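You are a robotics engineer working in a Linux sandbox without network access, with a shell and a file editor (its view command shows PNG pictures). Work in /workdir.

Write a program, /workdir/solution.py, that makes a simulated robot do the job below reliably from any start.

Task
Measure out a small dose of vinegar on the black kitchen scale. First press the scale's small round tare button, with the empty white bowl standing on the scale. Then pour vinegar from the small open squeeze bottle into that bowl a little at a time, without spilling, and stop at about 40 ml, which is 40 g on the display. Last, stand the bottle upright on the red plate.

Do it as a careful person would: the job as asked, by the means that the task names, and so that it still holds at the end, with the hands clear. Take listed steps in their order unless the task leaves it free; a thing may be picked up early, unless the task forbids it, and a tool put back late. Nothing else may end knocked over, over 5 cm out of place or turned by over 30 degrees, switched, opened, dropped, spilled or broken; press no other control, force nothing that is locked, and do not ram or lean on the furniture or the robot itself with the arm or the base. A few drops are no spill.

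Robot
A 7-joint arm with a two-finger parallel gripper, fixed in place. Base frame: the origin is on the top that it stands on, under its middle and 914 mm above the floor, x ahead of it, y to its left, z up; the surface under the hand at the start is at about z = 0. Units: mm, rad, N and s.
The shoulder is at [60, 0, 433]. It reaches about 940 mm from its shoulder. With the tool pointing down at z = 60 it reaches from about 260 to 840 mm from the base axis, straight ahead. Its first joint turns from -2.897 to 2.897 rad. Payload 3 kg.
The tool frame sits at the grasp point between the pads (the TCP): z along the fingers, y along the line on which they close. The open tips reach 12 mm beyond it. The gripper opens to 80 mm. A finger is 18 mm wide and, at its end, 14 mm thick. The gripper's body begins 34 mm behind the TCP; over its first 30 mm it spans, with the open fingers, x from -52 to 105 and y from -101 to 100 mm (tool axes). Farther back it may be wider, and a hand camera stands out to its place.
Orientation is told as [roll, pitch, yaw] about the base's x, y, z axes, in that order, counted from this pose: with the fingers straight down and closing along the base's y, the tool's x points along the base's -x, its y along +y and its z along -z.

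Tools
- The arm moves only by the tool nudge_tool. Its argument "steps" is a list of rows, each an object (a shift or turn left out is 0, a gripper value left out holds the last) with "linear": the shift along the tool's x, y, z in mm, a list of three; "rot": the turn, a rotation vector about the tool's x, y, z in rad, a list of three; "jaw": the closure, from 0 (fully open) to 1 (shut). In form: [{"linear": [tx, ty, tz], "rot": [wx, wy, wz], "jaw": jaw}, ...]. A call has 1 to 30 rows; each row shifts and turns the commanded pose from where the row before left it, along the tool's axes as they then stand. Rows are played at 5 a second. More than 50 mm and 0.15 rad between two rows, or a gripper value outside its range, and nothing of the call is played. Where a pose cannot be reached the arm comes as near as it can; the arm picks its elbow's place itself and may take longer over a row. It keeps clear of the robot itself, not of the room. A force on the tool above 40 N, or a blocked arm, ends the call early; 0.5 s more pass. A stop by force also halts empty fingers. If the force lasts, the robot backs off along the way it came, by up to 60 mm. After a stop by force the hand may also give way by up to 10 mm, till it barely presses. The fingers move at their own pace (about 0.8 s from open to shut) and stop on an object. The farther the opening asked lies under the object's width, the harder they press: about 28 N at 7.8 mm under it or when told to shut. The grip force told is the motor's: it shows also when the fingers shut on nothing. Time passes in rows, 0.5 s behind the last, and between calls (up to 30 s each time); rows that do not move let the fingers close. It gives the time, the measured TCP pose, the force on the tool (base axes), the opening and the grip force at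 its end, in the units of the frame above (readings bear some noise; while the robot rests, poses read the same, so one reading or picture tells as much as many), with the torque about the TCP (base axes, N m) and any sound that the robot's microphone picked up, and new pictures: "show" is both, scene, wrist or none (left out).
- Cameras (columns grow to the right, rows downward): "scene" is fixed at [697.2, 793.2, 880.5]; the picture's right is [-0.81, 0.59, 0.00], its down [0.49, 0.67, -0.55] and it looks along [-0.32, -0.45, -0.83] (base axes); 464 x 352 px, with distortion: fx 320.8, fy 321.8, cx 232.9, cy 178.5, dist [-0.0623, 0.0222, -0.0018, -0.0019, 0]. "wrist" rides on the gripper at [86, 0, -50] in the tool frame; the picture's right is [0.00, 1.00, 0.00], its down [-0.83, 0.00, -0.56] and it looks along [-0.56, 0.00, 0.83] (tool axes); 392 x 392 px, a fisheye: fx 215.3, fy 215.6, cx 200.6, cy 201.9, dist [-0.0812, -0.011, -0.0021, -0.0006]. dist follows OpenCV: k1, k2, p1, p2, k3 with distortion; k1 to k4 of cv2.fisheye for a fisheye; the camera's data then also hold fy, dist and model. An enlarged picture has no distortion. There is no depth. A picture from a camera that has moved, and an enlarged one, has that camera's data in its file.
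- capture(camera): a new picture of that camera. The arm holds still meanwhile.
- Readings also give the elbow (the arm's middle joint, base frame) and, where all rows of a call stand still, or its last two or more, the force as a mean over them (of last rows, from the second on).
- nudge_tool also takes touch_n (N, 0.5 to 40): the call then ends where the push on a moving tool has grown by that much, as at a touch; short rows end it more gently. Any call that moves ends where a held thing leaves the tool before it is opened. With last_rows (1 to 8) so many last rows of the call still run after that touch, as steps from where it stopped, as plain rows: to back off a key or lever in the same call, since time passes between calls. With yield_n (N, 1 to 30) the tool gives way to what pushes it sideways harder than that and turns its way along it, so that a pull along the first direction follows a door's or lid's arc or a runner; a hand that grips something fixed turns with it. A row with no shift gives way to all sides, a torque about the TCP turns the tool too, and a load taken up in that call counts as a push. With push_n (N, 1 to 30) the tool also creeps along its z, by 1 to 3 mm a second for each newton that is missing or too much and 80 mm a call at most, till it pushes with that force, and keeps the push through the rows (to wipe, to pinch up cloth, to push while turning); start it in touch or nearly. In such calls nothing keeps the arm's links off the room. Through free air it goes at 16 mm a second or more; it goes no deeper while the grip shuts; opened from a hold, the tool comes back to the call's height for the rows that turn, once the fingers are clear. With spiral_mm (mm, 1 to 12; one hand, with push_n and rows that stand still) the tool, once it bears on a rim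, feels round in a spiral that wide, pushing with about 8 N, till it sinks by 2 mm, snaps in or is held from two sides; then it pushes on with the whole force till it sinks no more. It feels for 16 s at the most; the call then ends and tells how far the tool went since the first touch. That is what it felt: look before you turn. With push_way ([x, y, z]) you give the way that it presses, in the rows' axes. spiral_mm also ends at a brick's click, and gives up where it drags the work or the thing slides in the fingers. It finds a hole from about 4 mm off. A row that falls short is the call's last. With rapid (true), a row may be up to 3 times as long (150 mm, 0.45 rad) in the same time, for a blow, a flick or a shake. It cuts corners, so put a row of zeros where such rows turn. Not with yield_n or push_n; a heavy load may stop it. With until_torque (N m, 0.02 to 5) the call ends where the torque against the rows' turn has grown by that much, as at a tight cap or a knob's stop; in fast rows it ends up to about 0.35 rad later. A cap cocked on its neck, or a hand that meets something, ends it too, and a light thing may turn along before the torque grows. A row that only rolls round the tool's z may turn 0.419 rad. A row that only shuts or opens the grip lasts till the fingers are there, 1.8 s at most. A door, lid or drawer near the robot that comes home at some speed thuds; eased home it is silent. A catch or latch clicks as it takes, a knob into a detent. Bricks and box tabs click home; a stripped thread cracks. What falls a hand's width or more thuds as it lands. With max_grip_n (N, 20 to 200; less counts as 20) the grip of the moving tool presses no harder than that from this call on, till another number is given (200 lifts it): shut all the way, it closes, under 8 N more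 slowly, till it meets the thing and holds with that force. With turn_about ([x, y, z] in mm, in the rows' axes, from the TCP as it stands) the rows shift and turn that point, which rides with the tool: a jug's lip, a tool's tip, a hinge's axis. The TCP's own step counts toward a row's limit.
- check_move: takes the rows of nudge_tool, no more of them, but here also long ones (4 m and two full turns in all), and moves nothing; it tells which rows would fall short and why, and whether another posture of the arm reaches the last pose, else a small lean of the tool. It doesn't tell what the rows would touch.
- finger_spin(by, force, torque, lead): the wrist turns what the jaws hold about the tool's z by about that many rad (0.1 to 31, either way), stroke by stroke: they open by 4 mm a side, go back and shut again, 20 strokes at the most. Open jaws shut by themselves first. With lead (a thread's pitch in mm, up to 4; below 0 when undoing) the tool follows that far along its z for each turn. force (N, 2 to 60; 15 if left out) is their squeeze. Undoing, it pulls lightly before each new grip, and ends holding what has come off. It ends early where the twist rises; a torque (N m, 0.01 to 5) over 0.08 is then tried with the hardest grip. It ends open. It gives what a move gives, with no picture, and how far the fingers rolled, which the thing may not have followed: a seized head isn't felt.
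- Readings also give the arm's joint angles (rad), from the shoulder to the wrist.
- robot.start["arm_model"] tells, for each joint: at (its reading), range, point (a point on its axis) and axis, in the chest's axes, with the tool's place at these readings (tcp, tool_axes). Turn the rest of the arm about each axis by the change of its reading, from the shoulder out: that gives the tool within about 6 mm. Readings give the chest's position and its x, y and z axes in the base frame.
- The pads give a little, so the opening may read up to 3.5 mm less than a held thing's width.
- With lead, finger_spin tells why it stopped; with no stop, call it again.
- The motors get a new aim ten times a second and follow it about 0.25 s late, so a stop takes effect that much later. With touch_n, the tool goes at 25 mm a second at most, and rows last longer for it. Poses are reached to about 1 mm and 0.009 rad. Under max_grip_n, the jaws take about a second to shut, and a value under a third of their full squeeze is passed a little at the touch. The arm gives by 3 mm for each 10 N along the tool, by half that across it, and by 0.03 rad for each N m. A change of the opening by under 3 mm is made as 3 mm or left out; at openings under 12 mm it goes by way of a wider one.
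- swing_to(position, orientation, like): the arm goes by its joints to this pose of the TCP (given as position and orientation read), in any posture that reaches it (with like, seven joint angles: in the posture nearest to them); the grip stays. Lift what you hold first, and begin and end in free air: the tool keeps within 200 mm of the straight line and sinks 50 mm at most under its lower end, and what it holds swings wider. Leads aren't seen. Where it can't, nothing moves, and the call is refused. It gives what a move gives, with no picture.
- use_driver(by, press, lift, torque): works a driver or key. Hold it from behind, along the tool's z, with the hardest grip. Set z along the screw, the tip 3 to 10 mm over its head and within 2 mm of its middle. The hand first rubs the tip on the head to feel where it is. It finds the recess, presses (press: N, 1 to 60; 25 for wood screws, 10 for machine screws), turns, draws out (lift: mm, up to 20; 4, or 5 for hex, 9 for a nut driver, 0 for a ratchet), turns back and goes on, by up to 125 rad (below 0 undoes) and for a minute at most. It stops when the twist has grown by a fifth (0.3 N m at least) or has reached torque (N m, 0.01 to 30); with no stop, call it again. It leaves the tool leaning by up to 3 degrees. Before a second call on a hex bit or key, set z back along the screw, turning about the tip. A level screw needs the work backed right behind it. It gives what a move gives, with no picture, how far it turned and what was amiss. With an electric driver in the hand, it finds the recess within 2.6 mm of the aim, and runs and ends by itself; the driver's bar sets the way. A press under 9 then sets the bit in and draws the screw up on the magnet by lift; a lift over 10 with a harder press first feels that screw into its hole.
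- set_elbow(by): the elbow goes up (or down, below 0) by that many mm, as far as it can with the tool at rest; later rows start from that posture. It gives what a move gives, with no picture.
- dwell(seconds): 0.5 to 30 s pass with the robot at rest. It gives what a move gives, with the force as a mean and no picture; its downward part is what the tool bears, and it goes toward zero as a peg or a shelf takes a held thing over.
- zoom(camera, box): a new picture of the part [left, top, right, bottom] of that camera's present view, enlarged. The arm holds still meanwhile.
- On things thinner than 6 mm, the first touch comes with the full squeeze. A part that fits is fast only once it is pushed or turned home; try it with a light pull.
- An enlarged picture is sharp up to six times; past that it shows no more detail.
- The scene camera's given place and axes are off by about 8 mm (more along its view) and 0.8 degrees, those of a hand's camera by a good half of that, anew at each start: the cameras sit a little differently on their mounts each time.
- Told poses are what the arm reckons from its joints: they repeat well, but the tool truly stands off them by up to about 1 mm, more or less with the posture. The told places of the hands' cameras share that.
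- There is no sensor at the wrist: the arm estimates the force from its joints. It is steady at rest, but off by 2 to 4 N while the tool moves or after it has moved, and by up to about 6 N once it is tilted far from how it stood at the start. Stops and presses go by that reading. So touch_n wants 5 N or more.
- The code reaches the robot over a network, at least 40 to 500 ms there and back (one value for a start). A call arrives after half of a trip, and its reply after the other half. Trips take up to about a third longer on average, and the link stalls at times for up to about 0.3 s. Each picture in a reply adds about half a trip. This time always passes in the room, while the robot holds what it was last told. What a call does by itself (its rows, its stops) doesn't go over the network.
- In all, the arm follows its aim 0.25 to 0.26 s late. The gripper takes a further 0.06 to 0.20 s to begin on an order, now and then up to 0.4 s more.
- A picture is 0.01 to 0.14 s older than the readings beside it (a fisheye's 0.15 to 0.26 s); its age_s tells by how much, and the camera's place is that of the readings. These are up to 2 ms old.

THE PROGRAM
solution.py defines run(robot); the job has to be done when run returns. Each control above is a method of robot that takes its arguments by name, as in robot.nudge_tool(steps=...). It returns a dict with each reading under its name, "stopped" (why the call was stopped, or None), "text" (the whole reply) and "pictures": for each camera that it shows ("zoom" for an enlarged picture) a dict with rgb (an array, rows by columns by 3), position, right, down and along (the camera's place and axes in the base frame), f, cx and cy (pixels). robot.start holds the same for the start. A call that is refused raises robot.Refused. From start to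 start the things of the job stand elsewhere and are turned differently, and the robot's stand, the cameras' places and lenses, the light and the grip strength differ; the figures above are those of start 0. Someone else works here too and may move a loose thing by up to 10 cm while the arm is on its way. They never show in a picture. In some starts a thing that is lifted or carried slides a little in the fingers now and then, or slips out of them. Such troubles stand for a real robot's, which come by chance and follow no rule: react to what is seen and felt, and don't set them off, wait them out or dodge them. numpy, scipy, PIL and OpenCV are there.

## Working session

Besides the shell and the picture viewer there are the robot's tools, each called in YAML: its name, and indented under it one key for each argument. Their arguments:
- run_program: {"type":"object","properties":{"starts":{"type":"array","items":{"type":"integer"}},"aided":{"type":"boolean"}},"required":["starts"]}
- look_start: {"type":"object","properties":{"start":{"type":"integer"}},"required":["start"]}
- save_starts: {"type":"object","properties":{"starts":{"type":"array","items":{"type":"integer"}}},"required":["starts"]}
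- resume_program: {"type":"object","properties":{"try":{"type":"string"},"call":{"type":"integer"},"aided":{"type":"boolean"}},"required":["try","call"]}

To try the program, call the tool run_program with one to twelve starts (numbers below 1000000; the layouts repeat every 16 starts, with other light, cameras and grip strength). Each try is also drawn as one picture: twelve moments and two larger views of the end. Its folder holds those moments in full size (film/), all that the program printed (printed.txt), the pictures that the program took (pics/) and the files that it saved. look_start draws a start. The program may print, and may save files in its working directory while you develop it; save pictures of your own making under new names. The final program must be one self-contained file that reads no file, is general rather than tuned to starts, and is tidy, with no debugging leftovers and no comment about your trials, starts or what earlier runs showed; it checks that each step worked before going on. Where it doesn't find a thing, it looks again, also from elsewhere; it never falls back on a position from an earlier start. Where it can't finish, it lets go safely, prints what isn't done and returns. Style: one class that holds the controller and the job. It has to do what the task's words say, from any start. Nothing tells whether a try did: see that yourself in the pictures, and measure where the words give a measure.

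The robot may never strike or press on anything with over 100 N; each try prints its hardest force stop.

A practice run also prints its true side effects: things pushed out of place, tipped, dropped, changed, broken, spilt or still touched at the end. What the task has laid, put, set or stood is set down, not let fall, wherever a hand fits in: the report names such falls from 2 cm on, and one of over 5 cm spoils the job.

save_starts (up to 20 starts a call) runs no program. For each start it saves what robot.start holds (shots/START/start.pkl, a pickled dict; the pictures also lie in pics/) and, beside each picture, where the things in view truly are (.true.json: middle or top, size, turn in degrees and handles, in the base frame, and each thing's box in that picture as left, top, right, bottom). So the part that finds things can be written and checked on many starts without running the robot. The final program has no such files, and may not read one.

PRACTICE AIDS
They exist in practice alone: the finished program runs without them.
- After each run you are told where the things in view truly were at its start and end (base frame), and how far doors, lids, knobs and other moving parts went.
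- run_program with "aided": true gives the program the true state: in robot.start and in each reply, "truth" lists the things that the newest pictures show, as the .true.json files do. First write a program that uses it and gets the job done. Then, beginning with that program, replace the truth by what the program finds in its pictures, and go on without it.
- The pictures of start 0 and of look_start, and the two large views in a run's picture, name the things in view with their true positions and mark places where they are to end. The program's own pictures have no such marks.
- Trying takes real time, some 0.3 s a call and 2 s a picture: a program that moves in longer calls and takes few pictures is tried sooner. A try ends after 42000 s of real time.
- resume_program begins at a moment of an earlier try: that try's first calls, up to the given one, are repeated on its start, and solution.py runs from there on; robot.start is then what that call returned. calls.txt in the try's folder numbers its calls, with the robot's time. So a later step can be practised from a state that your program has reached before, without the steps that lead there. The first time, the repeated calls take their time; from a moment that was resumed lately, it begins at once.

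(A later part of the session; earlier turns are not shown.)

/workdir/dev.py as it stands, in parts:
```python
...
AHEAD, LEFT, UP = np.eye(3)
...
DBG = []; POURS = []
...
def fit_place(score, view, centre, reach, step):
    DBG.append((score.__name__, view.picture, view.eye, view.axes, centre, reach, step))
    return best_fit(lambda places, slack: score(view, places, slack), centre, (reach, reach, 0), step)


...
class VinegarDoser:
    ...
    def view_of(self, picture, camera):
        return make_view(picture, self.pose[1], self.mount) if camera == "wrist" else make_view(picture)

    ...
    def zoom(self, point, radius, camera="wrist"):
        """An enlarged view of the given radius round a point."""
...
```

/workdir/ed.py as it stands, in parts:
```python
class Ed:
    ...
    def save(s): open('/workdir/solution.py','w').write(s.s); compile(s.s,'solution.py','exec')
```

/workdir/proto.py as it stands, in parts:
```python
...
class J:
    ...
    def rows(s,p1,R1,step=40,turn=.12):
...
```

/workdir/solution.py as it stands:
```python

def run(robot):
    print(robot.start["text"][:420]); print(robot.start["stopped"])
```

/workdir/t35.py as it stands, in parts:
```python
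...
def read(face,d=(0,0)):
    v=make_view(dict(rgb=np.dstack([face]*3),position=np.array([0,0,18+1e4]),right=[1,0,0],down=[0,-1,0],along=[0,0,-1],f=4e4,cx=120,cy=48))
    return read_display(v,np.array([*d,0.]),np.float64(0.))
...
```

```bash
cd /workdir && cp dev.py solution.py && wc -l solution.py && cat ed.py && sed -n 1,330p solution.py
```

```text
860 solution.py
class Ed:
    def __init__(s): s.s=open('/workdir/solution.py').read()
    def rep(s,a,b,n=1):
        assert s.s.count(a)==n,(a,s.s.count(a)); s.s=s.s.replace(a,b)
    def between(s,a,b,new):
        i=s.s.index(a); j=s.s.index(b,i); s.s=s.s[:i]+new+s.s[j:]
    def save(s): open('/workdir/solution.py','w').write(s.s); compile(s.s,'solution.py','exec')
"""Tare the kitchen scale, pour 40 g of vinegar into its bowl, stand the bottle on the red plate.

Things are found by projecting their outlines into the pictures and looking for matching edges.
Lengths are in mm and angles in degrees; a thing's place is the point on the counter under it.
"""
import functools
import itertools
from types import SimpleNamespace

import cv2
import numpy as np
from scipy.optimize import least_squares
from scipy.spatial.transform import Rotation

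AHEAD, LEFT, UP = np.eye(3)
FINGERS_DOWN = np.diag([-1.0, 1.0, -1.0])
SHOULDER = np.array([60.0, 0.0, 0.0])
CAMERA_AT, CAMERA_AXIS = np.array([86.0, 0.0, -50.0]), np.array([-0.56, 0.0, 0.83])

BOTTLE_HEIGHTS, BOTTLE_RADII = [0.0, 86.0, 103.0, 116.5], [25.0, 25.0, 16.5, 16.5]
BOWL_RADIUS, BOWL_TOP = 50.0, 75.0
PLATE_RADIUS, PLATE_RIM, PLATE_FLOOR = 88.0, 24.0, 5.0
SCALE_SIZE, SCALE_TOP, DISPLAY_SIZE = (170.0, 220.0), 18.0, (60.0, 24.0)
# Offsets from the middle of the display, x along its text and y towards the bowl.
TO_BODY, TO_BOWL, TO_BUTTON = np.array([[0.0, 88.0, 0.0], [0.0, 106.0, 0.0], [55.0, 2.0, 21.0]])

DOSE, DOSE_TOLERANCE = 40, 3
ATTEMPTS = 5
# A grip is the hand's pitch and the TCP's place (ahead, left, up) from the upright bottle's foot.
GRIP = np.array([48.0, -5.0, 0.0, 83.0])
GRIP_HEADINGS = (70, 85, 55, 100, 115, 40, -70, -100)
# Hand postures (heading from the display's text, pitch, spin) that reach the button past the bowl.
PRESS_POSTURES = ((-50, 29, 188), (42, 50, 123))
# Headings, from the display's text, of the pour and of the hand: the display stays in view.
POUR_HEADING, POUR_HAND_HEADING = 115, 78
DRY_TILT, FULL_TILT = 42.0, 114.0
CRUISE_HEIGHT = 200.0

# The display's typeface: 11 rows of ink levels for each character, in cells of 1.5 mm.
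GLYPHS = {
    "0": "0025520004999940188118812960069239500593495005943950059329600692188118810499993000255200",
    "1": "0004410002799300186793000206930000069300000693000006930000069300011693101899999504444442",
    "2": "0035530006999960298118921220079200003980000399200049820004971000299311105999999424444441",
    "3": "0035530007999960397118921210079200035960001997200002388213100594497117931899997000355300",
    "4": "0000342000039950001889500058495002933950176039505921396179999997344359730000395000001420",
    "5": "0566665019977760197000002961210029999950398449920000059512100495496117931799995000354200",
    "6": "0025530003999960088216612960000049568620499669814960069339600594198117920499896000255300",
    "7": "2555555239899993011017810000494000018700000593000019800000495000007930000089100000330000",
    "8": "0035530007988970297007932970069206955960038889402971169359500495496006941798797100355310",
    "9": "0035520006999940397128814950069349600694199559940388769400010592176128800698993000455200",
    "g": "000000000000000000001210110038985870189315980297002980397001980297001980189205980049976980002421980",
    " ": "00000000000000000000000000000000000000000000",
}


DBG = []; POURS = []
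# Geometry

def heading(angle):
    angle = np.radians(angle)
    return np.stack([np.cos(angle), np.sin(angle), np.zeros_like(angle)], -1)


def turn(vector):
    return Rotation.from_rotvec(np.radians(vector)).as_matrix()


def bearing(point):
    x, y = (point - SHOULDER)[:2]
    return np.degrees(np.arctan2(y, x))


def apart(points, place):
    return np.linalg.norm((points - place)[..., :2], axis=-1)


def hand_axes(direction, pitch, spin=0.0):
    """Tool axes with the fingers pitched from straight down towards a heading."""
    return turn(direction * UP) @ turn(-pitch * LEFT) @ turn(spin * UP) @ FINGERS_DOWN


def pose_numbers(position, axes):
    """Position, roll, pitch and yaw, the yaw unwrapped to lie within the last joint's range."""
    roll, pitch, yaw = Rotation.from_matrix(axes @ FINGERS_DOWN).as_euler("xyz", degrees=True)
    lowest = bearing(position) - 135
    return np.r_[position, roll, pitch, lowest + (yaw - lowest) % 360]


def rows_through(poses, stride, swing):
    """Rows for nudge_tool that run through the poses, easing in and out of the whole path."""
    knots = np.array([pose_numbers(*pose) for pose in poses])
    legs = np.diff(knots, axis=0)
    efforts = np.maximum(np.linalg.norm(legs[:, :3], axis=1) / stride, abs(legs[:, 3:]).sum(1) / swing)
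    marks = np.r_[0, np.cumsum(efforts + 1e-6)]
    progress = (1 - np.cos(np.linspace(0, np.pi, int(marks[-1] * np.pi / 2) + 2))) / 2 * marks[-1]
    path = np.array([np.interp(progress, marks, column) for column in knots.T]).T
    axes = Rotation.from_euler("xyz", path[:, 3:], degrees=True) * Rotation.from_matrix(FINGERS_DOWN)
    shifts = axes[:-1].inv().apply(np.diff(path[:, :3], axis=0))
    turns = (axes[:-1].inv() * axes[1:]).as_rotvec()
    return [{"linear": shift.tolist(), "rot": rot.tolist()} for shift, rot in zip(shifts, turns)]


def block(*spans):
    return np.array(list(itertools.product(*(np.linspace(a, b, 2 + int(abs(b - a) / 6)) for a, b in spans))))


def hand_points(gap):
    """Points that fill the gripper's body, camera and fingers, in tool axes."""
    fingers = [block((-9, 9), (side * gap / 2, side * (gap / 2 + 14)), (-36, 12)) for side in (1, -1)]
    return np.vstack([block((-21, 21), (-101, 101), (-60, -36)), block((-32, 32), (-101, 101), (-105, -60)),
                      block((-52, -21), (-22, 22), (-95, -42)), block((70, 102), (-14, 14), (-68, -34)), *fingers])


def grip_pose(foot, direction, grip, tipping=np.eye(3)):
    """The hand's pose when it holds the bottle with its foot at this point."""
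    return foot + tipping @ turn(direction * UP) @ grip[1:], tipping @ hand_axes(direction, grip[0])


def press_position(button, axes):
    """The open hand's TCP when its lowest fingertip rests on the button."""
    corners = np.array(list(itertools.product((-9, 9), (-54, -40, 40, 54), [12]))) @ axes.T
    lowest = corners[:, 2].min()
    tip = np.average(corners, axis=0, weights=np.exp((lowest - corners[:, 2]) / 1.5))
    return button - [tip[0], tip[1], lowest]


def pour_pose(bowl, yaw, tilt, grip):
    """The hand's pose with the bottle's lip over the bowl, as low as the bowl and scale allow."""
    way = heading(yaw + POUR_HEADING)
    tipping = turn(tilt * np.cross(UP, way))
    foot = bowl - 12 * way - tipping @ (BOTTLE_RADII[-1] * way + BOTTLE_HEIGHTS[-1] * UP)
    position, axes = grip_pose(foot, yaw + POUR_HAND_HEADING, grip, tipping)
    wall = np.vstack([ring(np.interp(z, BOTTLE_HEIGHTS, BOTTLE_RADII), z)[0]
                      for z in np.linspace(0, BOTTLE_HEIGHTS[-1], 30)])
    points = np.vstack([wall @ tipping.T + foot, hand_points(50) @ axes.T + position])
    margin = np.interp(tilt, (45, 70), (26, 14))
    outside = np.maximum(apart(points, bowl) - BOWL_RADIUS, 0)
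    floor = np.where(outside < margin, BOWL_TOP + np.sqrt(np.maximum(margin ** 2 - outside ** 2, 0)),
                     np.maximum(BOWL_TOP - 2 * (outside - margin), SCALE_TOP + margin))
    return position + (floor - points[:, 2]).max() * UP, axes


# Pictures

def make_view(picture, tool_axes=np.eye(3), mount=np.zeros(6)):
    """A picture with its camera's model; mount is the camera's shift and twist in tool axes."""
    axes = np.array([picture["right"], picture["down"], picture["along"]], float)
    return SimpleNamespace(
        picture=picture, rgb=picture["rgb"], fields={},
        eye=picture["position"] + tool_axes @ mount[:3], axes=axes @ turn(tool_axes @ mount[3:]).T,
        focal=np.array([picture["f"], picture.get("fy", picture["f"])]),
        centre=np.array([picture["cx"], picture["cy"]]))


def project(view, points):
    x, y, z = np.moveaxis((points - view.eye) @ view.axes.T, -1, 0)
    lens = view.picture.get("dist")
    if view.picture.get("model") == "fisheye":
        off_axis = np.hypot(x, y) + 1e-9
        angle = np.arctan2(off_axis, z)
        gain = angle * np.polyval([*lens[::-1], 1], angle ** 2) / off_axis
        a, b, seen = x * gain, y * gain, angle < 1.05
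    else:
        a, b, seen = x / np.maximum(z, 1), y / np.maximum(z, 1), z > 1
        if lens is not None:
            k1, k2, p1, p2, k3 = lens
            r2 = a * a + b * b
            gain, seen = np.polyval([k3, k2, k1, 1], r2), seen & (r2 < 1.5)
            a, b = (a * gain + 2 * p1 * a * b + p2 * (r2 + 2 * a * a),
                    b * gain + 2 * p2 * a * b + p1 * (r2 + 2 * b * b))
    return np.where(seen[..., None], np.stack([a, b], -1) * view.focal + view.centre, -999.0)


def in_view(view, points):
    pixels = project(view, points)
    return ((pixels > 0) & (pixels < view.rgb.shape[1::-1])).all(-1)


def sample(image, pixels):
    rows = pixels.astype(np.float32).reshape(-1, pixels.shape[-2], 2)
    parts = [cv2.remap(image, rows[i:i + 30000], None, cv2.INTER_LINEAR) for i in range(0, len(rows), 30000)]
    return np.concatenate(parts).reshape(pixels.shape[:-1] + image.shape[2:])


def edge_field(view, blur):
    """The doubled angle of the edge at each pixel, as a vector that fades out in the grain."""
    if blur not in view.fields:
        image = cv2.GaussianBlur(np.sqrt(view.rgb.astype(np.float32)), (0, 0), 0.8 * blur)
        gx, gy = (cv2.Sobel(image, cv2.CV_32F, *order) for order in ((1, 0), (0, 1)))
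        xx, yy, xy = (gx * gx).sum(2), (gy * gy).sum(2), (gx * gy).sum(2)
        grain = 3 * np.percentile(xx + yy, 40) + 1e-3
        field = np.dstack([xx - yy, 2 * xy]) / (xx + yy + grain)[..., None]
        view.fields[blur] = cv2.GaussianBlur(field.astype(np.float32), (0, 0), 0.6 * blur)
    return view.fields[blur]


def edge_support(view, points, tangents, step):
    """How well the picture's edges follow an outline, -1 to 1 a point; step is the slack in mm."""
    slack = step * view.focal[0] / np.linalg.norm(points.reshape(-1, 3).mean(0) - view.eye)
    pixels = project(view, points)
    tx, ty = np.moveaxis(project(view, points + tangents) - pixels, -1, 0)
    cos2, sin2 = np.moveaxis(sample(edge_field(view, max(1, round(0.5 * slack))), pixels), -1, 0)
    return ((ty * ty - tx * tx) * cos2 - 2 * tx * ty * sin2) / (tx * tx + ty * ty + 1e-9)


def all_parts(support, cuts):
    """A score that is high only if every part of an outline is supported."""
    means = np.stack([part.mean(-1) for part in np.split(support, cuts, axis=-1)], -1)
    return np.exp(np.log(np.clip(means, 0, 1) + 0.15).mean(-1)) - 0.15


def ring(radius, height, angles=np.arange(0, 360, 11.25)):
    return radius * heading(angles) + height * UP, heading(angles + 90)


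def rectangle(size, yaw, along=np.linspace(-0.4, 0.4, 8)):
    """Points and tangents on the four sides of a rectangle that lies on the scale's top."""
    sides = [(heading(yaw + 90 * k) * size[k % 2] / 2, heading(yaw + 90 * k + 90), size[1 - k % 2]) for k in range(4)]
    return (np.vstack([middle + np.outer(along, way) * length for middle, way, length in sides]) + SCALE_TOP * UP,
            np.vstack([np.tile(way, (len(along), 1)) for _, way, _ in sides]))


def bottle_outline(eyes):
    """Outlines of the upright bottle seen from each eye: flank and shoulder twice, foot, mouth."""
    facing = np.degrees(np.arctan2(eyes[:, 1:2], eyes[:, :1]))
    heights = np.r_[np.linspace(6, 82, 10), 90, 94.5, 99, 106, 110, 114]
    radii = np.interp(heights, BOTTLE_HEIGHTS, BOTTLE_RADII)
    taper = radii - np.interp(heights + 1, BOTTLE_HEIGHTS, BOTTLE_RADII)
    cosine = (radii - taper * (eyes[:, 2:] - heights)) / (apart(eyes, 0)[:, None] + 1e-6)
    graze = np.degrees(np.arccos(np.clip(cosine, -1, 1)))
    parts = [(out * radii[:, None] + heights[:, None] * UP, UP - out * taper[:, None])
             for out in (heading(facing + graze), heading(facing - graze))]
    parts.append(ring(BOTTLE_RADII[0] - 0.5, 0.7, facing + np.linspace(-68, 68, 8)))
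    parts.append(ring(BOTTLE_RADII[-1] - 0.3, BOTTLE_HEIGHTS[-1], facing + np.arange(0, 360, 26)))
    return [np.concatenate(group, 1) for group in zip(*parts)]


def paleness(view):
    """1 where the picture is as light and colourless as the counter, 0 where it is dark or coloured."""
    least = cv2.GaussianBlur(view.rgb.min(2).astype(np.float32), (0, 0), 1)
    return np.clip(least / np.percentile(least, 90) * 6 - 2, 0, 1).astype(np.float32)


def bottle_score(view, feet, step):
    points, tangents = bottle_outline(view.eye - feet)
    shape = all_parts(edge_support(view, points + feet[:, None], tangents, step), [10, 16, 26, 32, 40])
    inside = np.outer((10, 25, 70, 80, 90), UP)
    return shape * sample(paleness(view), project(view, inside + feet[:, None])).mean(-1) ** 2


def held_score(view, pose, grips, step):
    """Scores of grips by the held bottle's outline, whose neck the gripper hides."""
    position, axes = pose
    frames = axes @ FINGERS_DOWN @ turn(grips[:, :1] * LEFT)
    feet = position - np.einsum("nij,nj->ni", frames, grips[:, 1:])
    outline = bottle_outline(np.einsum("ni,nij->nj", view.eye - feet, frames))
    points, tangents = (part[:, np.r_[0:8, 16:24, 8:15, 24:31, 32:40]] @ frames.swapaxes(1, 2) for part in outline)
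    return all_parts(edge_support(view, points + feet[:, None], tangents, step), [8, 16, 23, 30])


def bowl_score(view, places, step):
    points, tangents = ring(BOWL_RADIUS, BOWL_TOP)
    return edge_support(view, points + places[:, None], tangents, step).mean(-1)


def plate_score(view, places, step):
    """Red just inside the rim and not just outside it."""
    r, g, b = np.moveaxis(cv2.GaussianBlur(view.rgb.astype(np.float32), (0, 0), 0.7), -1, 0)
    red = np.clip(5 * (r - 1.8 * g + 0.8 * b) / (r + 30) - 0.6, 0, 1)
    band = 5 + step
    inside, outside = (sample(red, project(view, ring(PLATE_RADIUS + d, PLATE_RIM)[0] + places[:, None])).mean(-1)
                       for d in (-band, band))
    return inside - outside


def lattice(centre, reach, step):
    ticks = (c + s * np.arange(-round(r / s), round(r / s) + 1)
             for c, r, s in np.broadcast(centre, reach, step))
    return np.stack(np.meshgrid(*ticks), -1).reshape(-1, len(centre))


def best_fit(score, centre, reach, step):
    """The best score and its place within reach of centre, found coarse to fine."""
    for _ in range(2):
        trials = lattice(centre, reach, step)
        scores = score(trials, step)
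        centre, reach, step = trials[scores.argmax()], np.minimum(reach, 1.5 * step), step / 4
    return scores.max(), centre


def fit_place(score, view, centre, reach, step):
    DBG.append((score.__name__, view.picture, view.eye, view.axes, centre, reach, step))
    return best_fit(lambda places, slack: score(view, places, slack), centre, (reach, reach, 0), step)


def fit_rectangle(view, size, centre, yaw, reach, sweep, step):
    """The best score, middle and yaw of a rectangle on the scale's top."""
    points, tangents = rectangle(size, 0)
    lever = np.radians(max(size) / 2)

    def score(trials, slack):
        frames = turn(-trials[:, 2:] / lever * UP)
        places = trials[:, None] * [1, 1, 0]
        return all_parts(edge_support(view, points @ frames + places, tangents @ frames, slack), 4)

    best, (x, y, arc) = best_fit(score, (*centre[:2], yaw * lever), (reach, reach, sweep * lever), step)
    return best, np.array([x, y, 0.0]), arc / lever


def likely_places(score, view, count, least, centre=SHOULDER, span=900):
    """The best separate places round centre that lie within the arm's reach, best first."""
    places = lattice(centre, (span, span, 0), 4)
    places = places[(abs(apart(places, SHOULDER) - 580) < 320) & (places[:, 0] > -100)]
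    places = places[in_view(view, places + 40 * UP)]
    if len(places) < 100:
        return
    scores = np.concatenate([score(view, part, 4) for part in np.array_split(places, 12)])
    for _ in range(count):
        if scores.max() < least:
            return
        place = places[scores.argmax()]
        scores[apart(places, place) < 45] = 0
        yield place


def scales_in(view):
    """Guesses (score, bowl, yaw give or take half a turn) of a bowl that stands on the scale."""
    guesses = []
    for bowl in likely_places(bowl_score, view, 8, 0.4):
        body, _, yaw = fit_rectangle(view, SCALE_SIZE, bowl, 90, 42, 90, 6)
```

```bash
cd /workdir && sed -n 330,600p solution.py
```

```text
        body, _, yaw = fit_rectangle(view, SCALE_SIZE, bowl, 90, 42, 90, 6)
        guesses.append((body * bowl_score(view, bowl[None], 4)[0], bowl, yaw))
    return sorted((guess for guess in guesses if guess[0] > 0.25), key=lambda guess: -guess[0])


def grey(view):
    return view.rgb.astype(np.float32).mean(2)


def display_edges(view, size, middle, yaw):
    """Pixels of three points on each side of the display, refined to the drop in brightness."""
    points, tangents = rectangle(size, yaw, np.array([-0.3, 0, 0.3]))
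    outward = np.cross(tangents, UP)
    across, along = np.linspace(-1.5, 1.5, 61), np.linspace(-2.5, 2.5, 11)
    patches = (middle + points[:, None, None] + outward[:, None, None] * across[:, None]
               + tangents[:, None, None] * along[:, None, None])
    profiles = sample(grey(view), project(view, patches)).mean(1)
    drop = np.maximum(-np.gradient(profiles, axis=1), 0) ** 4 + 1e-9
    return project(view, middle + points + outward * (drop @ across / drop.sum(1))[:, None])


@functools.cache
def display_faces():
    """How the display shows each number of grams: centred, and shrunk where it is too long."""
    faces = []
    for grams in range(500):
        text = np.hstack([np.float32(list(GLYPHS[character])).reshape(11, -1) / 9 for character in f"{grams} g"])
        size = min(1, 34.2 / text.shape[1])
        shift = 18 - size * (text.shape[1] - 1) / 2, 6.5 * (1 - size)
        faces.append(cv2.warpAffine(text, np.c_[size * np.eye(2), shift], (37, 11)))
    return np.array(faces)


def read_display(view, middle, yaw):
    """The grams shown, or None if no number fits. Extra ink counts less, as it may be a drop."""
    x, y = np.arange(-28.625, 28.7, 0.25), np.arange(11.375, -6.9, -0.25)
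    points = middle + SCALE_TOP * UP + x[None, :, None] * heading(yaw) + y[:, None, None] * heading(yaw + 90)
    face = cv2.GaussianBlur(sample(grey(view), project(view, points)), (0, 0), 1)
    ink = cv2.morphologyEx(face, cv2.MORPH_BLACKHAT, np.ones((45, 45), np.uint8))
    ink = cv2.blur(ink / (np.percentile(ink, 95) + 1e-6), (6, 6))
    shifted = [ink[row::6, column::6][:11, :37] for row, column in itertools.product(range(3, 12, 2), repeat=2)]
    errors = np.array(shifted)[:, None] - display_faces()
    costs = (np.minimum(errors, 0.6 * errors) ** 2).sum((2, 3)).min(0)
    if costs.min() > 3: print("DBG read", costs.argmin(), np.sort(costs)[:2].round(1))
    return int(costs.argmin()) if costs.min() < 9 else None


class VinegarDoser:
    """Drives the arm through the job. A step that goes wrong raises RuntimeError and is tried anew."""

    def __init__(self, robot):
        self.robot = robot
        self.take(robot.start)
        self.aim = self.pose
        self.mount = np.zeros(6)
        self.first_pose = self.pose
        self.first_views = {camera: self.look(camera) for camera in ("scene", "wrist")}
        self.display = self.yaw = self.bowl = self.bottle = self.plate = None
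        self.grip = self.picked_from = None
        self.tilt, self.grams = 0.0, 0

    def run(self):
        tared = self.attempt(self.tare)
        poured = tared and self.attempt(self.pour)
        placed = (poured or self.holding()) and self.attempt(self.stand_on_plate)
        self.attempt(self.put_back)
        dosed = poured and abs(self.grams - DOSE) <= DOSE_TOLERANCE
        undone = [step for step, done in (("tare the scale", tared),
                                          (f"pour {DOSE} g of vinegar (last reading {self.grams} g)", dosed),
                                          ("stand the bottle on the plate", placed)) if not done]
        if undone:
            print("Not done:", "; ".join(undone))
        else:
            print(f"Done: {self.grams} g are in the bowl and the bottle stands on the plate.")

    def attempt(self, step):
        for _ in range(ATTEMPTS):
            try:
                step()
                return True
            except (RuntimeError, self.robot.Refused) as trouble:
                print("Trouble:", trouble)
                self.recover()
        return False

    def recover(self):
        """Stops any flow, sets down a bottle that has slid too far, and lifts an empty hand clear."""
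        try:
            if self.holding() and self.tilt:
                self.tilt_to(0)
            self.wait(1)
            if not self.holding():
                self.release()
            elif not self.holding_well():
                self.put_back()
        except (RuntimeError, self.robot.Refused) as trouble:
            print("Trouble:", trouble)

    # Moving

    def take(self, reply):
        self.readings = reply
        axes = Rotation.from_euler("xyz", reply["orientation"]).as_matrix() @ FINGERS_DOWN
        self.pose = np.array(reply["position"], float), axes

    def holding(self):
        return self.grip is not None and 28 < self.readings["finger_gap"] < 58

    def holding_well(self):
        """Whether the fingers still have the bottle by its body, much as they took it."""
        return self.holding() and self.readings["finger_gap"] > 43 and abs(self.grip - GRIP).max() < 16

    def move(self, *poses, stride=45, swing=8, touch=None):
        """Runs through the poses; with touch (N), it may end at a contact and tells whether it did."""
        rows = rows_through([self.aim, *poses], stride, swing)
        options = {"touch_n": touch} if touch else {}
        for first in range(0, len(rows), 30):
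            self.take(self.robot.nudge_tool(steps=rows[first:first + 30], **options))
            if self.readings["stopped"]:
                break
        stopped = self.readings["stopped"]
        miss = np.linalg.norm(self.pose[0] - poses[-1][0])
        twist = np.degrees(Rotation.from_matrix(self.pose[1].T @ poses[-1][1]).magnitude())
        self.aim = self.pose if stopped or miss > 1.8 or twist > 1 else poses[-1]
        if (stopped and not touch) or (not stopped and (miss > 4.5 or twist > 1.5)): print("DBG move", poses[-1][0].round(), round(miss, 1), round(twist, 1), (stopped or "")[:50], self.readings["joint angles"], self.readings["contact_force"])
        if self.grip is not None and not self.holding():
            raise RuntimeError("the bottle has left the fingers")
        if not (stopped and touch) and (miss > 10 or twist > 5):
            raise RuntimeError(f"the arm did not get there ({stopped or 'out of reach'})")
        return bool(stopped)

    def route(self, pose):
        """Poses that lead to the given one, above the things on the counter and round the robot's base."""
        first, last = self.aim, pose
        if np.linalg.norm(last[0] - first[0]) > 25 and min(first[0][2], last[0][2]) < CRUISE_HEIGHT:
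            level = max(CRUISE_HEIGHT, min(first[0][2], 320), last[0][2])
            first, last = ((np.r_[position[:2], level], axes) for position, axes in (first, last))
        swing = bearing(last[0]) - bearing(first[0])
        turns = turn(np.outer(np.linspace(0, swing, 2 + int(abs(swing) / 60))[:-1], UP))
        return [(SHOULDER + part @ (first[0] - SHOULDER), part @ first[1]) for part in turns] + [last, pose]

    def travel(self, pose):
        self.move(*self.route(pose), stride=45 if self.grip is None else 30)

    def reaches(self, *poses):
        rows = rows_through([self.aim, *self.route(poses[0]), *poses[1:]], 200, 40)
        text = self.robot.check_move(steps=rows[:30])["text"]
        if "fall short" in text: print("DBG check", len(rows), text)
        return "fall short" not in text

    def set_jaw(self, jaw):
        self.take(self.robot.nudge_tool(steps=[{"jaw": jaw}] * 4, max_grip_n=30))

    def release(self):
        """Opens the fingers and lifts them clear."""
        self.grip, self.tilt = None, 0.0
        self.set_jaw(0.0)
        position, axes = self.aim
        if position[2] < CRUISE_HEIGHT:
            self.move((position + 80 * UP, axes), stride=25)

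    def wait(self, seconds):
        self.take(self.robot.dwell(seconds=seconds))

    # Looking

    def view_of(self, picture, camera):
        return make_view(picture, self.pose[1], self.mount) if camera == "wrist" else make_view(picture)

    def look(self, camera="wrist"):
        reply = self.robot.capture(camera=camera)
        self.truth = reply.get("truth", [])  # DBG
        return self.view_of(reply["pictures"][camera], camera)

    def zoom(self, point, radius, camera="wrist"):
        """An enlarged view of the given radius round a point."""
        view = self.first_views[camera]
        if camera == "wrist":
            point = self.first_pose[0] + self.first_pose[1] @ self.pose[1].T @ (point - self.pose[0])
        size = np.array(view.rgb.shape[1::-1])
        half = np.clip(radius * view.focal[0] / np.linalg.norm(point - view.eye), 33, size.min() / 2)
        middle = np.clip(project(view, point), half, size - half)
        box = np.r_[middle - half, middle + half].astype(int).tolist()
        return self.view_of(self.robot.zoom(camera=camera, box=box)["pictures"]["zoom"], camera)

    def look_at(self, point, axes, distance):
        """Aims the wrist camera at a point, keeping the whole hand higher than the bottle."""
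        position = point - axes @ (CAMERA_AT + distance * CAMERA_AXIS)
        position[2] = max(position[2], BOTTLE_HEIGHTS[-1] + 25 - (hand_points(80) @ axes[2]).min())
        self.travel((position, axes))

    def surveys(self):
        """Views from both cameras, first as the arm stands and then from places over the counter."""
        for direction in (None, 45, 5, 80, -35):
            if direction is not None:
                place = SHOULDER + 430 * heading(direction) + 250 * UP
                if self.grip is None:
                    self.travel((place + 90 * UP, hand_axes(direction, 0)))
                else:
                    self.travel(grip_pose(place, direction + GRIP_HEADINGS[0], self.grip))
            for camera in ("scene", "wrist"):
                yield camera, self.look(camera)

    # The scale

    def on_scale(self, offset):
        return self.display + turn(self.yaw * UP) @ offset

    def find_scale(self):
        for _, survey in self.surveys():
            for s0, guess, _ in scales_in(survey)[:2]:
                self.look_at(guess, hand_axes(bearing(guess), 0), 340)
                view = self.look()
                for s1, self.bowl, yaw in scales_in(view)[:1]:
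                    fits = [fit_rectangle(view, DISPLAY_SIZE, self.bowl - turn(way * UP) @ TO_BOWL, way, 30, 6, 2)
                            for way in (yaw, yaw + 180)]
                    score, self.display, self.yaw = max(fits, key=lambda fit: fit[0])
                    print("DBG scale", round(s0, 2), round(s1, 2), [round(f[0], 2) for f in fits], self.bowl, self.display.round(1), round(self.yaw, 1))
                    if score > 0.5:
                        return
        raise RuntimeError("the scale with its bowl is not to be seen")

    def calibrate(self):
        """Finds how the wrist camera sits on its mount, so that three views of the display agree."""
        sightings = []
        for pitch, spin in ((0, 0), (22, 85), (25, 165)):
            self.look_at(self.display + SCALE_TOP * UP, hand_axes(bearing(self.display), pitch, spin), 250)
            view = self.zoom(self.display + SCALE_TOP * UP, 72)
            fits = [(*fit_rectangle(view, size, self.display, self.yaw, 30, 9, 1.5), size)
                    for size in np.outer(np.linspace(0.88, 1.12, 9), DISPLAY_SIZE)]
            score, middle, yaw, size = max(fits, key=lambda fit: fit[0])
            print("DBG display", round(score, 2), middle.round(1), round(yaw, 1), size[0] / 60)
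            if score < 0.6:
                raise RuntimeError("the display is not where it was seen")
            sightings.append((view.picture, self.pose[1], display_edges(view, size, middle, yaw)))

        def misfit(unknowns):
            mount, middle, yaw = unknowns[:6], np.r_[unknowns[6:8], 0], unknowns[8]
            points, tangents = rectangle(DISPLAY_SIZE, yaw, np.zeros(3))
            errors = [0.5 * mount / np.repeat((5, 0.4), 3)]
            for picture, axes, pixels in sightings:
                view = make_view(picture, axes, mount)
                rays = np.c_[(pixels - view.centre) / view.focal, np.ones(len(pixels))] @ view.axes
                seen = view.eye + rays * (SCALE_TOP - view.eye[2]) / rays[:, 2:]
                errors.append(np.cross(seen - middle - points, tangents)[:, 2])
            return np.concatenate(errors)

        fit = least_squares(misfit, np.r_[self.mount, self.display[:2], self.yaw], loss="soft_l1")
        print("DBG calib", fit.x.round(2), fit.fun[6:].std().round(2), abs(fit.fun[6:]).max().round(2))
        if fit.fun[6:].std() > 1:
            raise RuntimeError("the views of the display do not agree")
        self.mount, self.display, self.yaw = fit.x[:6], np.r_[fit.x[6:8], 0], fit.x[8]

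    def weigh(self):
        """Reads the display. If it is not legible where it was, it is sought in the whole picture."""
        middle, yaw = self.display, self.yaw
        for reach in (3, 9, 9):
            view = self.zoom(middle + SCALE_TOP * UP, 42 + reach)
            score, middle, yaw = fit_rectangle(view, DISPLAY_SIZE, middle, yaw, reach, reach / 2, 1.5)
            if reach > 4 or score < 0.7: print("DBG display", round(score, 2), middle.round(1), round(yaw, 1))
            grams = read_display(view, middle, yaw) if score > 0.4 else None
            if grams is not None:
                shift, self.display, self.yaw = apart(middle, self.display), middle, yaw
                if shift > 10:
                    raise RuntimeError("the scale has moved")
                return grams
            _, middle, yaw = fit_rectangle(self.look(), DISPLAY_SIZE, self.display, self.yaw, 120, 25, 3)
        raise RuntimeError("the display cannot be read")

    def tare(self):
        self.find_plate()
```

```bash
cd /workdir && sed -n 600,860p solution.py
```

```text
        self.find_plate()
        self.bottle = next(self.bottle_guesses(), None)
        self.find_scale()
        self.calibrate()
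        score, self.bowl = fit_place(bowl_score, self.look(), self.on_scale(TO_BOWL), 40, 2)
        print("DBG bowl", round(score, 2), self.bowl)
        if score < 0.45:
            raise RuntimeError("the bowl is not on the scale")
        self.find_bottle()
        axes = self.press_axes()
        if axes is None:
            self.stand_on_plate()
            axes = self.press_axes()
        if axes is None:
            raise RuntimeError("the tare button is out of reach")
        self.look_at(self.display + SCALE_TOP * UP, axes, 250)
        self.weigh()
        for force in (8, 15, 28):
            position = press_position(self.on_scale(TO_BUTTON), axes)
            self.move((position + 130 * UP, axes), (position + 8 * UP, axes), stride=25)
            self.move((position - (4 + 0.4 * force) * UP, axes), stride=1.5, touch=force)
            print("DBG press", (self.pose[0] - position).round(1), self.readings.get("heard"), self.readings["contact_force"])
            self.move((position + 130 * UP, axes), stride=25)
            self.look_at(self.display + SCALE_TOP * UP, axes, 250)
            if self.settled_weight() == 0:
                print("The scale is tared.")
                return
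        raise RuntimeError("the display does not show 0 g")

    def press_axes(self):
        """Tool axes with which the arm reaches the button without touching the bottle, or None."""
        for direction, pitch, spin in PRESS_POSTURES:
            axes = hand_axes(self.yaw + direction, pitch, spin)
            position = press_position(self.on_scale(TO_BUTTON), axes)
            points = hand_points(80) @ axes.T + position
            room = apart(points[points[:, 2] < BOTTLE_HEIGHTS[-1] + 10], self.bottle).min() - BOTTLE_RADII[0]
            print("DBG room", direction, round(room))
            if room > 12 and self.reaches((position + 130 * UP, axes), (position - 3 * UP, axes)):
                return axes
        return None

    # The bottle

    def inspect_bottle(self, place, reach, camera="wrist"):
        fit = fit_place(bottle_score, self.zoom(place + 58 * UP, 80 + reach, camera), place, reach, 1.5)
        print("DBG bottle", camera, reach, round(fit[0], 2), fit[1].round(1))
        return fit

    def sight_bottle(self):
        """Updates the bottle's place from the wrist camera; tells whether it is there or near by."""
        score, place = self.inspect_bottle(self.bottle, 30)
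        if score < 0.45:
            score, place = self.inspect_bottle(fit_place(bottle_score, self.look(), self.bottle, 130, 2)[1], 30)
        if score < 0.33 or apart(place, self.bowl) < 2 * BOWL_RADIUS:
            return False
        self.bottle = np.r_[place[:2], PLATE_FLOOR if apart(place, self.plate) < PLATE_RADIUS else 0]
        return True

    def bottle_guesses(self):
        if self.bottle is not None:
            yield self.bottle
        for camera, survey in self.surveys():
            fits = []
            for place in likely_places(bottle_score, survey, 5, 0.2, self.plate, 550):
                fits.append(self.inspect_bottle(place, 24, camera))
                if fits[-1][0] > 0.55:
                    break
            yield from (place for score, place in sorted(fits, key=lambda fit: -fit[0])[:2] if score > 0.35)

    def find_bottle(self):
        for self.bottle in self.bottle_guesses():
            self.look_at(self.bottle + 58 * UP, hand_axes(bearing(self.bottle) + GRIP_HEADINGS[0], 15), 300)
            if self.sight_bottle():
                return
        self.bottle = None
        raise RuntimeError("the bottle is not to be seen standing")

    def grip_heading(self, foot, grip, obstacles):
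        """A heading from which the arm reaches the bottle at foot, with the low camera clear."""
        for offset in GRIP_HEADINGS:
            position, axes = grip_pose(foot, bearing(foot) + offset, grip)
            camera = position + axes @ CAMERA_AT
            if (all(apart(camera, place) > radius + 30 for place, radius in obstacles)
                    and self.reaches((position - 80 * axes[:, 2], axes), (position, axes))):
                return bearing(foot) + offset
        raise RuntimeError("there is no way to reach the bottle's place")

    def pick_up(self):
        self.find_bottle()
        score, place = fit_place(plate_score, self.look(), self.plate, 130, 4)
        print("DBG plate", round(score, 2), place)
        if score > 0.5:
            self.plate = place
        obstacles = [(self.bowl, BOWL_RADIUS)]
        if apart(self.bottle, self.plate) > PLATE_RADIUS:
            obstacles.append((self.plate, PLATE_RADIUS))
        for _ in range(4):
            expected = self.bottle
            direction = self.grip_heading(expected, GRIP, obstacles)
            self.look_at(expected + 58 * UP, hand_axes(direction, 15), 200)
            if not self.sight_bottle():
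                self.find_bottle()
            elif apart(self.bottle, expected) < 10:
                position, axes = grip_pose(self.bottle, direction, GRIP)
                self.move((position - 85 * axes[:, 2], axes), (position - 60 * axes[:, 2], axes), stride=20)
                if self.inspect_bottle(self.bottle, 3)[0] > 0.28:
                    break
        else:
            raise RuntimeError("the bottle does not stay in its place")
        if self.move((position, axes), stride=5, touch=7):
            if np.linalg.norm(self.pose[0] - position) > 6:
                raise RuntimeError("the hand touched something on its way to the bottle")
            self.move((self.aim[0] - 3 * axes[:, 2], axes))
        self.set_jaw(1.0)
        self.grip, self.picked_from = GRIP, (self.bottle, direction)
        print("DBG grip", round(direction - bearing(self.bottle)), self.readings["finger_gap"], self.readings["finger_force"])
        if not self.holding_well():
            raise RuntimeError("the fingers did not close on the bottle")
        self.move((self.aim[0] + 110 * UP, axes), stride=15)
        self.check_grip()

    def check_grip(self):
        """Measures how the bottle sits in the fingers and tells whether it has slid."""
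        view = self.look()

        def score(grips, slack):
            return held_score(view, self.pose, grips, slack / 2) - 0.009 * np.linalg.norm(grips - self.grip, axis=1)

        best, grip = best_fit(score, self.grip * [1, 1, 0, 1], (18, 9, 3, 27), 1.5)
        DBG.append(("held", view.picture, view.eye, view.axes, self.pose, grip))
        if (abs(grip - self.grip) > 3.5).any() or best < 0.55: print("DBG held", round(best, 2), grip.round(1), self.readings["finger_gap"], self.readings["clock"])
        for t in self.truth if (abs(grip - self.grip) > 3.5).any() or not self.tilt else []:  # DBG
            if "vinegar" in t["name"]: F = self.pose[1] @ FINGERS_DOWN @ turn(48 * LEFT); print("   DBG truth", ((self.pose[0] - t["centre"]) @ F + 58 * UP).round(1), t["tilt"], round(np.degrees(np.arccos(F[2, 2])), 1))
        slid = best > 0.35 and (abs(grip - self.grip)[[0, 1, 3]] > 3.5).any()
        if slid:
            self.grip = grip
        if not self.holding_well():
            raise RuntimeError("the bottle has slid too far in the fingers")
        return slid

    # Pouring

    def tilt_to(self, tilt):
        tilts = np.linspace(self.tilt, tilt, 2 + int(abs(tilt - self.tilt) / 6))[1:]
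        self.move(*(pour_pose(self.bowl, self.yaw, step, self.grip) for step in tilts), stride=25, swing=7)
        self.tilt = tilt

    def hover_over_bowl(self):
        for _ in range(4):
            expected, direction = self.bowl, self.yaw + POUR_HAND_HEADING
            self.travel(grip_pose(expected - 50 * heading(direction) + 190 * UP, direction, self.grip))
            score, self.bowl = fit_place(bowl_score, self.look(), expected, 120, 2)
            print("DBG bowl", round(score, 2), self.bowl)
            if score < 0.45:
                self.bowl = expected
                break
            if apart(self.bowl, expected) < 10:
                self.check_grip()
                self.move(pour_pose(self.bowl, self.yaw, 0, self.grip), stride=25)
                return
        raise RuntimeError("the bowl is not to be seen at rest")

    def settled_weight(self):
        grams = self.weigh()
        for _ in range(6):
            self.wait(1.5)
            before, grams = grams, self.weigh()
            if grams == before:
                break
        return grams

    def pour(self):
        """Dips the bottle a little further for each portion, by less as the dose comes near."""
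        if not self.holding():
            self.pick_up()
        self.hover_over_bowl()
        self.tilt_to(DRY_TILT)
        self.grams, tilt, running = self.settled_weight(), DRY_TILT, False
        while self.grams < DOSE - 1:
            tilt += np.clip((DOSE - self.grams - 4) / 5, 0.3, 2)
            if tilt > FULL_TILT:
                raise RuntimeError("no more vinegar comes")
            self.tilt_to(tilt)
            if running or self.weigh() > self.grams:
                self.tilt_to(tilt - 10)
                before, self.grams = self.grams, self.settled_weight()
                POURS.append(f"{tilt:.1f}/{self.grams}")  # DBG
                running = self.grams > before
                if self.check_grip():
                    tilt, running = tilt - 6, False
        self.tilt_to(DRY_TILT)
        self.grams = self.settled_weight()
        self.tilt_to(0)

    # The plate

    def find_plate(self):
        for _, survey in self.surveys():
            for self.plate in likely_places(plate_score, survey, 1, 0.45):
                print("DBG plate", self.plate, plate_score(survey, self.plate[None], 4).round(2))
                return
        raise RuntimeError("the plate is not to be seen")

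    def sight_plate(self, leeway=12):
        """Updates the plate's place from the wrist camera; tells whether it has stayed."""
        expected = self.plate
        score, self.plate = fit_place(plate_score, self.look(), expected, 130, 4)
        print("DBG sight plate", round(score, 2), self.plate)
        if score < 0.3:
            self.find_plate()
        return score >= 0.3 and apart(self.plate, expected) < leeway

    def set_down(self, foot, direction):
        """Lowers the bottle until its foot touches, and lets go."""
        heights = (45, 8) if self.holding_well() else (45,)
        self.move(*(grip_pose(foot + height * UP, direction, self.grip) for height in heights), stride=12)
        if not self.move(grip_pose(foot - 10 * UP, direction, self.grip), stride=1.5, touch=6):
            raise RuntimeError("the bottle's foot met nothing")
        print("DBG set down", (self.pose[0] - grip_pose(foot, direction, self.grip)[0]).round(1))
        self.bottle = foot
        self.release()

    def stand_on_plate(self):
        if not self.holding():
            if self.stands_on_plate():
                return
            self.pick_up()
        for _ in range(5):
            direction = self.grip_heading(self.plate + PLATE_FLOOR * UP, self.grip, [(self.bowl, BOWL_RADIUS)])
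            self.travel(grip_pose(self.plate - 70 * heading(direction) + 140 * UP, direction, self.grip))
            if self.sight_plate():
                foot = self.plate + PLATE_FLOOR * UP
                self.check_grip()
                self.move(grip_pose(foot - 45 * heading(direction) + 60 * UP, direction, self.grip), stride=20)
                if self.sight_plate(leeway=25):
                    break
        else:
            raise RuntimeError("the plate does not stay in its place")
        self.check_grip()
        self.set_down(foot, direction)
        if not self.stands_on_plate():
            raise RuntimeError("the bottle does not stand on the plate")

    def stands_on_plate(self):
        self.find_bottle()
        self.sight_plate()
        return apart(self.bottle, self.plate) < 30

    def put_back(self):
        """Sets a bottle that is still held down where it was taken from."""
        if self.holding():
            foot, direction = self.picked_from
            self.travel(grip_pose(foot + 60 * UP, direction, self.grip))
            self.set_down(foot, direction)


def run(robot):
    import pickle; np.set_printoptions(suppress=True, precision=2, legacy="1.25")  # DBG
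    VinegarDoser(robot).run()
    pickle.dump(DBG, open("dbg.pkl", "wb"))
    print("DBG pours", " ".join(POURS))
```

```bash
cd /workdir && cat > strip.py <<'EOF'
import re
s=open('dev.py').read()
def rep(a,b,n=1):
    global s
    assert s.count(a)==n,(a,s.count(a)); s=s.replace(a,b)
rep('DBG = []; POURS = []\n','')
rep('''        reply = self.robot.capture(camera=camera)
        self.truth = reply.get("truth", [])  # DBG
        return self.view_of(reply["pictures"][camera], camera)
''','''        return self.view_of(self.robot.capture(camera=camera)["pictures"][camera], camera)
''')
rep('''        text = self.robot.check_move(steps=rows[:30])["text"]
        if "fall short" in text: print("DBG check", len(rows), text)
        return "fall short" not in text
''','''        return "fall short" not in self.robot.check_move(steps=rows[:30])["text"]
''')
rep('''        fit = fit_place(bottle_score, self.zoom(place + 58 * UP, 80 + reach, camera), place, reach, 1.5)
        print("DBG bottle", camera, reach, round(fit[0], 2), fit[1].round(1))
        return fit
''','''        return fit_place(bottle_score, self.zoom(place + 58 * UP, 80 + reach, camera), place, reach, 1.5)
''')
rep('for s0, guess, _ in','for _, guess, _ in')
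rep('for s1, self.bowl, yaw in','for _, self.bowl, yaw in')
s=''.join(l for l in s.splitlines(True) if 'DBG' not in l)
open('solution.py','w').write(s)
compile(s,'solution.py','exec')
EOF
python3 strip.py && diff dev.py solution.py | grep '^>' ; grep -n -i "dbg\|truth\|pickle\|POURS\b" solution.py; wc -l solution.py; awk 'length>120' solution.py | cut -c1-60; python3 -m pyflakes solution.py 2>&1 | head; tail -8 solution.py
```

```text
>         return "fall short" not in self.robot.check_move(steps=rows[:30])["text"]
>         return self.view_of(self.robot.capture(camera=camera)["pictures"][camera], camera)
>             for _, guess, _ in scales_in(survey)[:2]:
>                 for _, self.bowl, yaw in scales_in(view)[:1]:
>         return fit_place(bottle_score, self.zoom(place + 58 * UP, 80 + reach, camera), place, reach, 1.5)
829 solution.py
python3.13: No module named pyflakes
        if self.holding():
            foot, direction = self.picked_from
            self.travel(grip_pose(foot + 60 * UP, direction, self.grip))
            self.set_down(foot, direction)


def run(robot):
    VinegarDoser(robot).run()
```

```bash
cd /workdir && python3 - <<'EOF'
import ast,collections
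src=open('solution.py').read(); t=ast.parse(src)
loads=collections.Counter(n.id for n in ast.walk(t) if isinstance(n,ast.Name) and isinstance(n.ctx,ast.Load))
attrs=collections.Counter(n.attr for n in ast.walk(t) if isinstance(n,ast.Attribute) and isinstance(n.ctx,ast.Load))
for n in ast.walk(t):
    if isinstance(n,ast.FunctionDef) and not loads[n.name] and not attrs[n.name]: print('unused fn',n.name)
    if isinstance(n,(ast.Import,ast.ImportFrom)):
        for a in n.names:
            if not loads[a.asname or a.name]: print('unused import',a.name)
    if isinstance(n,ast.Attribute) and isinstance(n.ctx,ast.Store) and not attrs[n.attr]: print('unused attr',n.attr)
for n in t.body:
    if isinstance(n,ast.Assign):
        for m in ast.walk(n.targets[0]):
            if isinstance(m,ast.Name) and not loads[m.id]: print('unused const',m.id)
for f in ast.walk(t):
    if isinstance(f,ast.FunctionDef):
        st={n.id for n in ast.walk(f) if isinstance(n,ast.Name) and isinstance(n.ctx,ast.Store)}|{a.arg for a in f.args.args}
        ld={n.id for n in ast.walk(f) if isinstance(n,ast.Name) and isinstance(n.ctx,ast.Load)}
        if st-ld-{'_'}: print(f.name,st-ld)
EOF
grep -n "#" solution.py; sed -n 48,56p solution.py | cut -c1-80
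```

```text
unused fn __init__
unused const AHEAD
unused const TO_BODY
24:# Offsets from the middle of the display, x along its text and y towards the bowl.
29:# A grip is the hand's pitch and the TCP's place (ahead, left, up) from the upright bottle's foot.
32:# Hand postures (heading from the display's text, pitch, spin) that reach the button past the bowl.
34:# Headings, from the display's text, of the pour and of the hand: the display stays in view.
39:# The display's typeface: 11 rows of ink levels for each character, in cells of 1.5 mm.
56:# Geometry
142:# Pictures
425:    # Moving
488:    # Looking
525:    # The scale
626:    # The bottle
717:    # Pouring
769:    # The plate
    "7": "2555555239899993011017810000494000018700000593000019800000495000007930
    "8": "0035530007988970297007932970069206955960038889402971169359500495496006
    "9": "0035520006999940397128814950069349600694199559940388769400010592176128
    "g": "0000000000000000000012101100389858701893159802970029803970019802970019
    " ": "00000000000000000000000000000000000000000000",
}


# Geometry
```

```bash
cd /workdir && python3 - <<'EOF'
from ed import Ed
e=Ed()
e.rep("AHEAD, LEFT, UP = np.eye(3)","LEFT, UP = np.array([[0.0, 1.0, 0.0], [0.0, 0.0, 1.0]])")
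e.rep("TO_BODY, TO_BOWL, TO_BUTTON = np.array([[0.0, 88.0, 0.0], [0.0, 106.0, 0.0], [55.0, 2.0, 21.0]])","TO_BOWL, TO_BUTTON = np.array([[0.0, 106.0, 0.0], [55.0, 2.0, 21.0]])")
e.save()
EOF
cp solution.py final.py; python3 -c "import solution"
```

```text
(no output)
```

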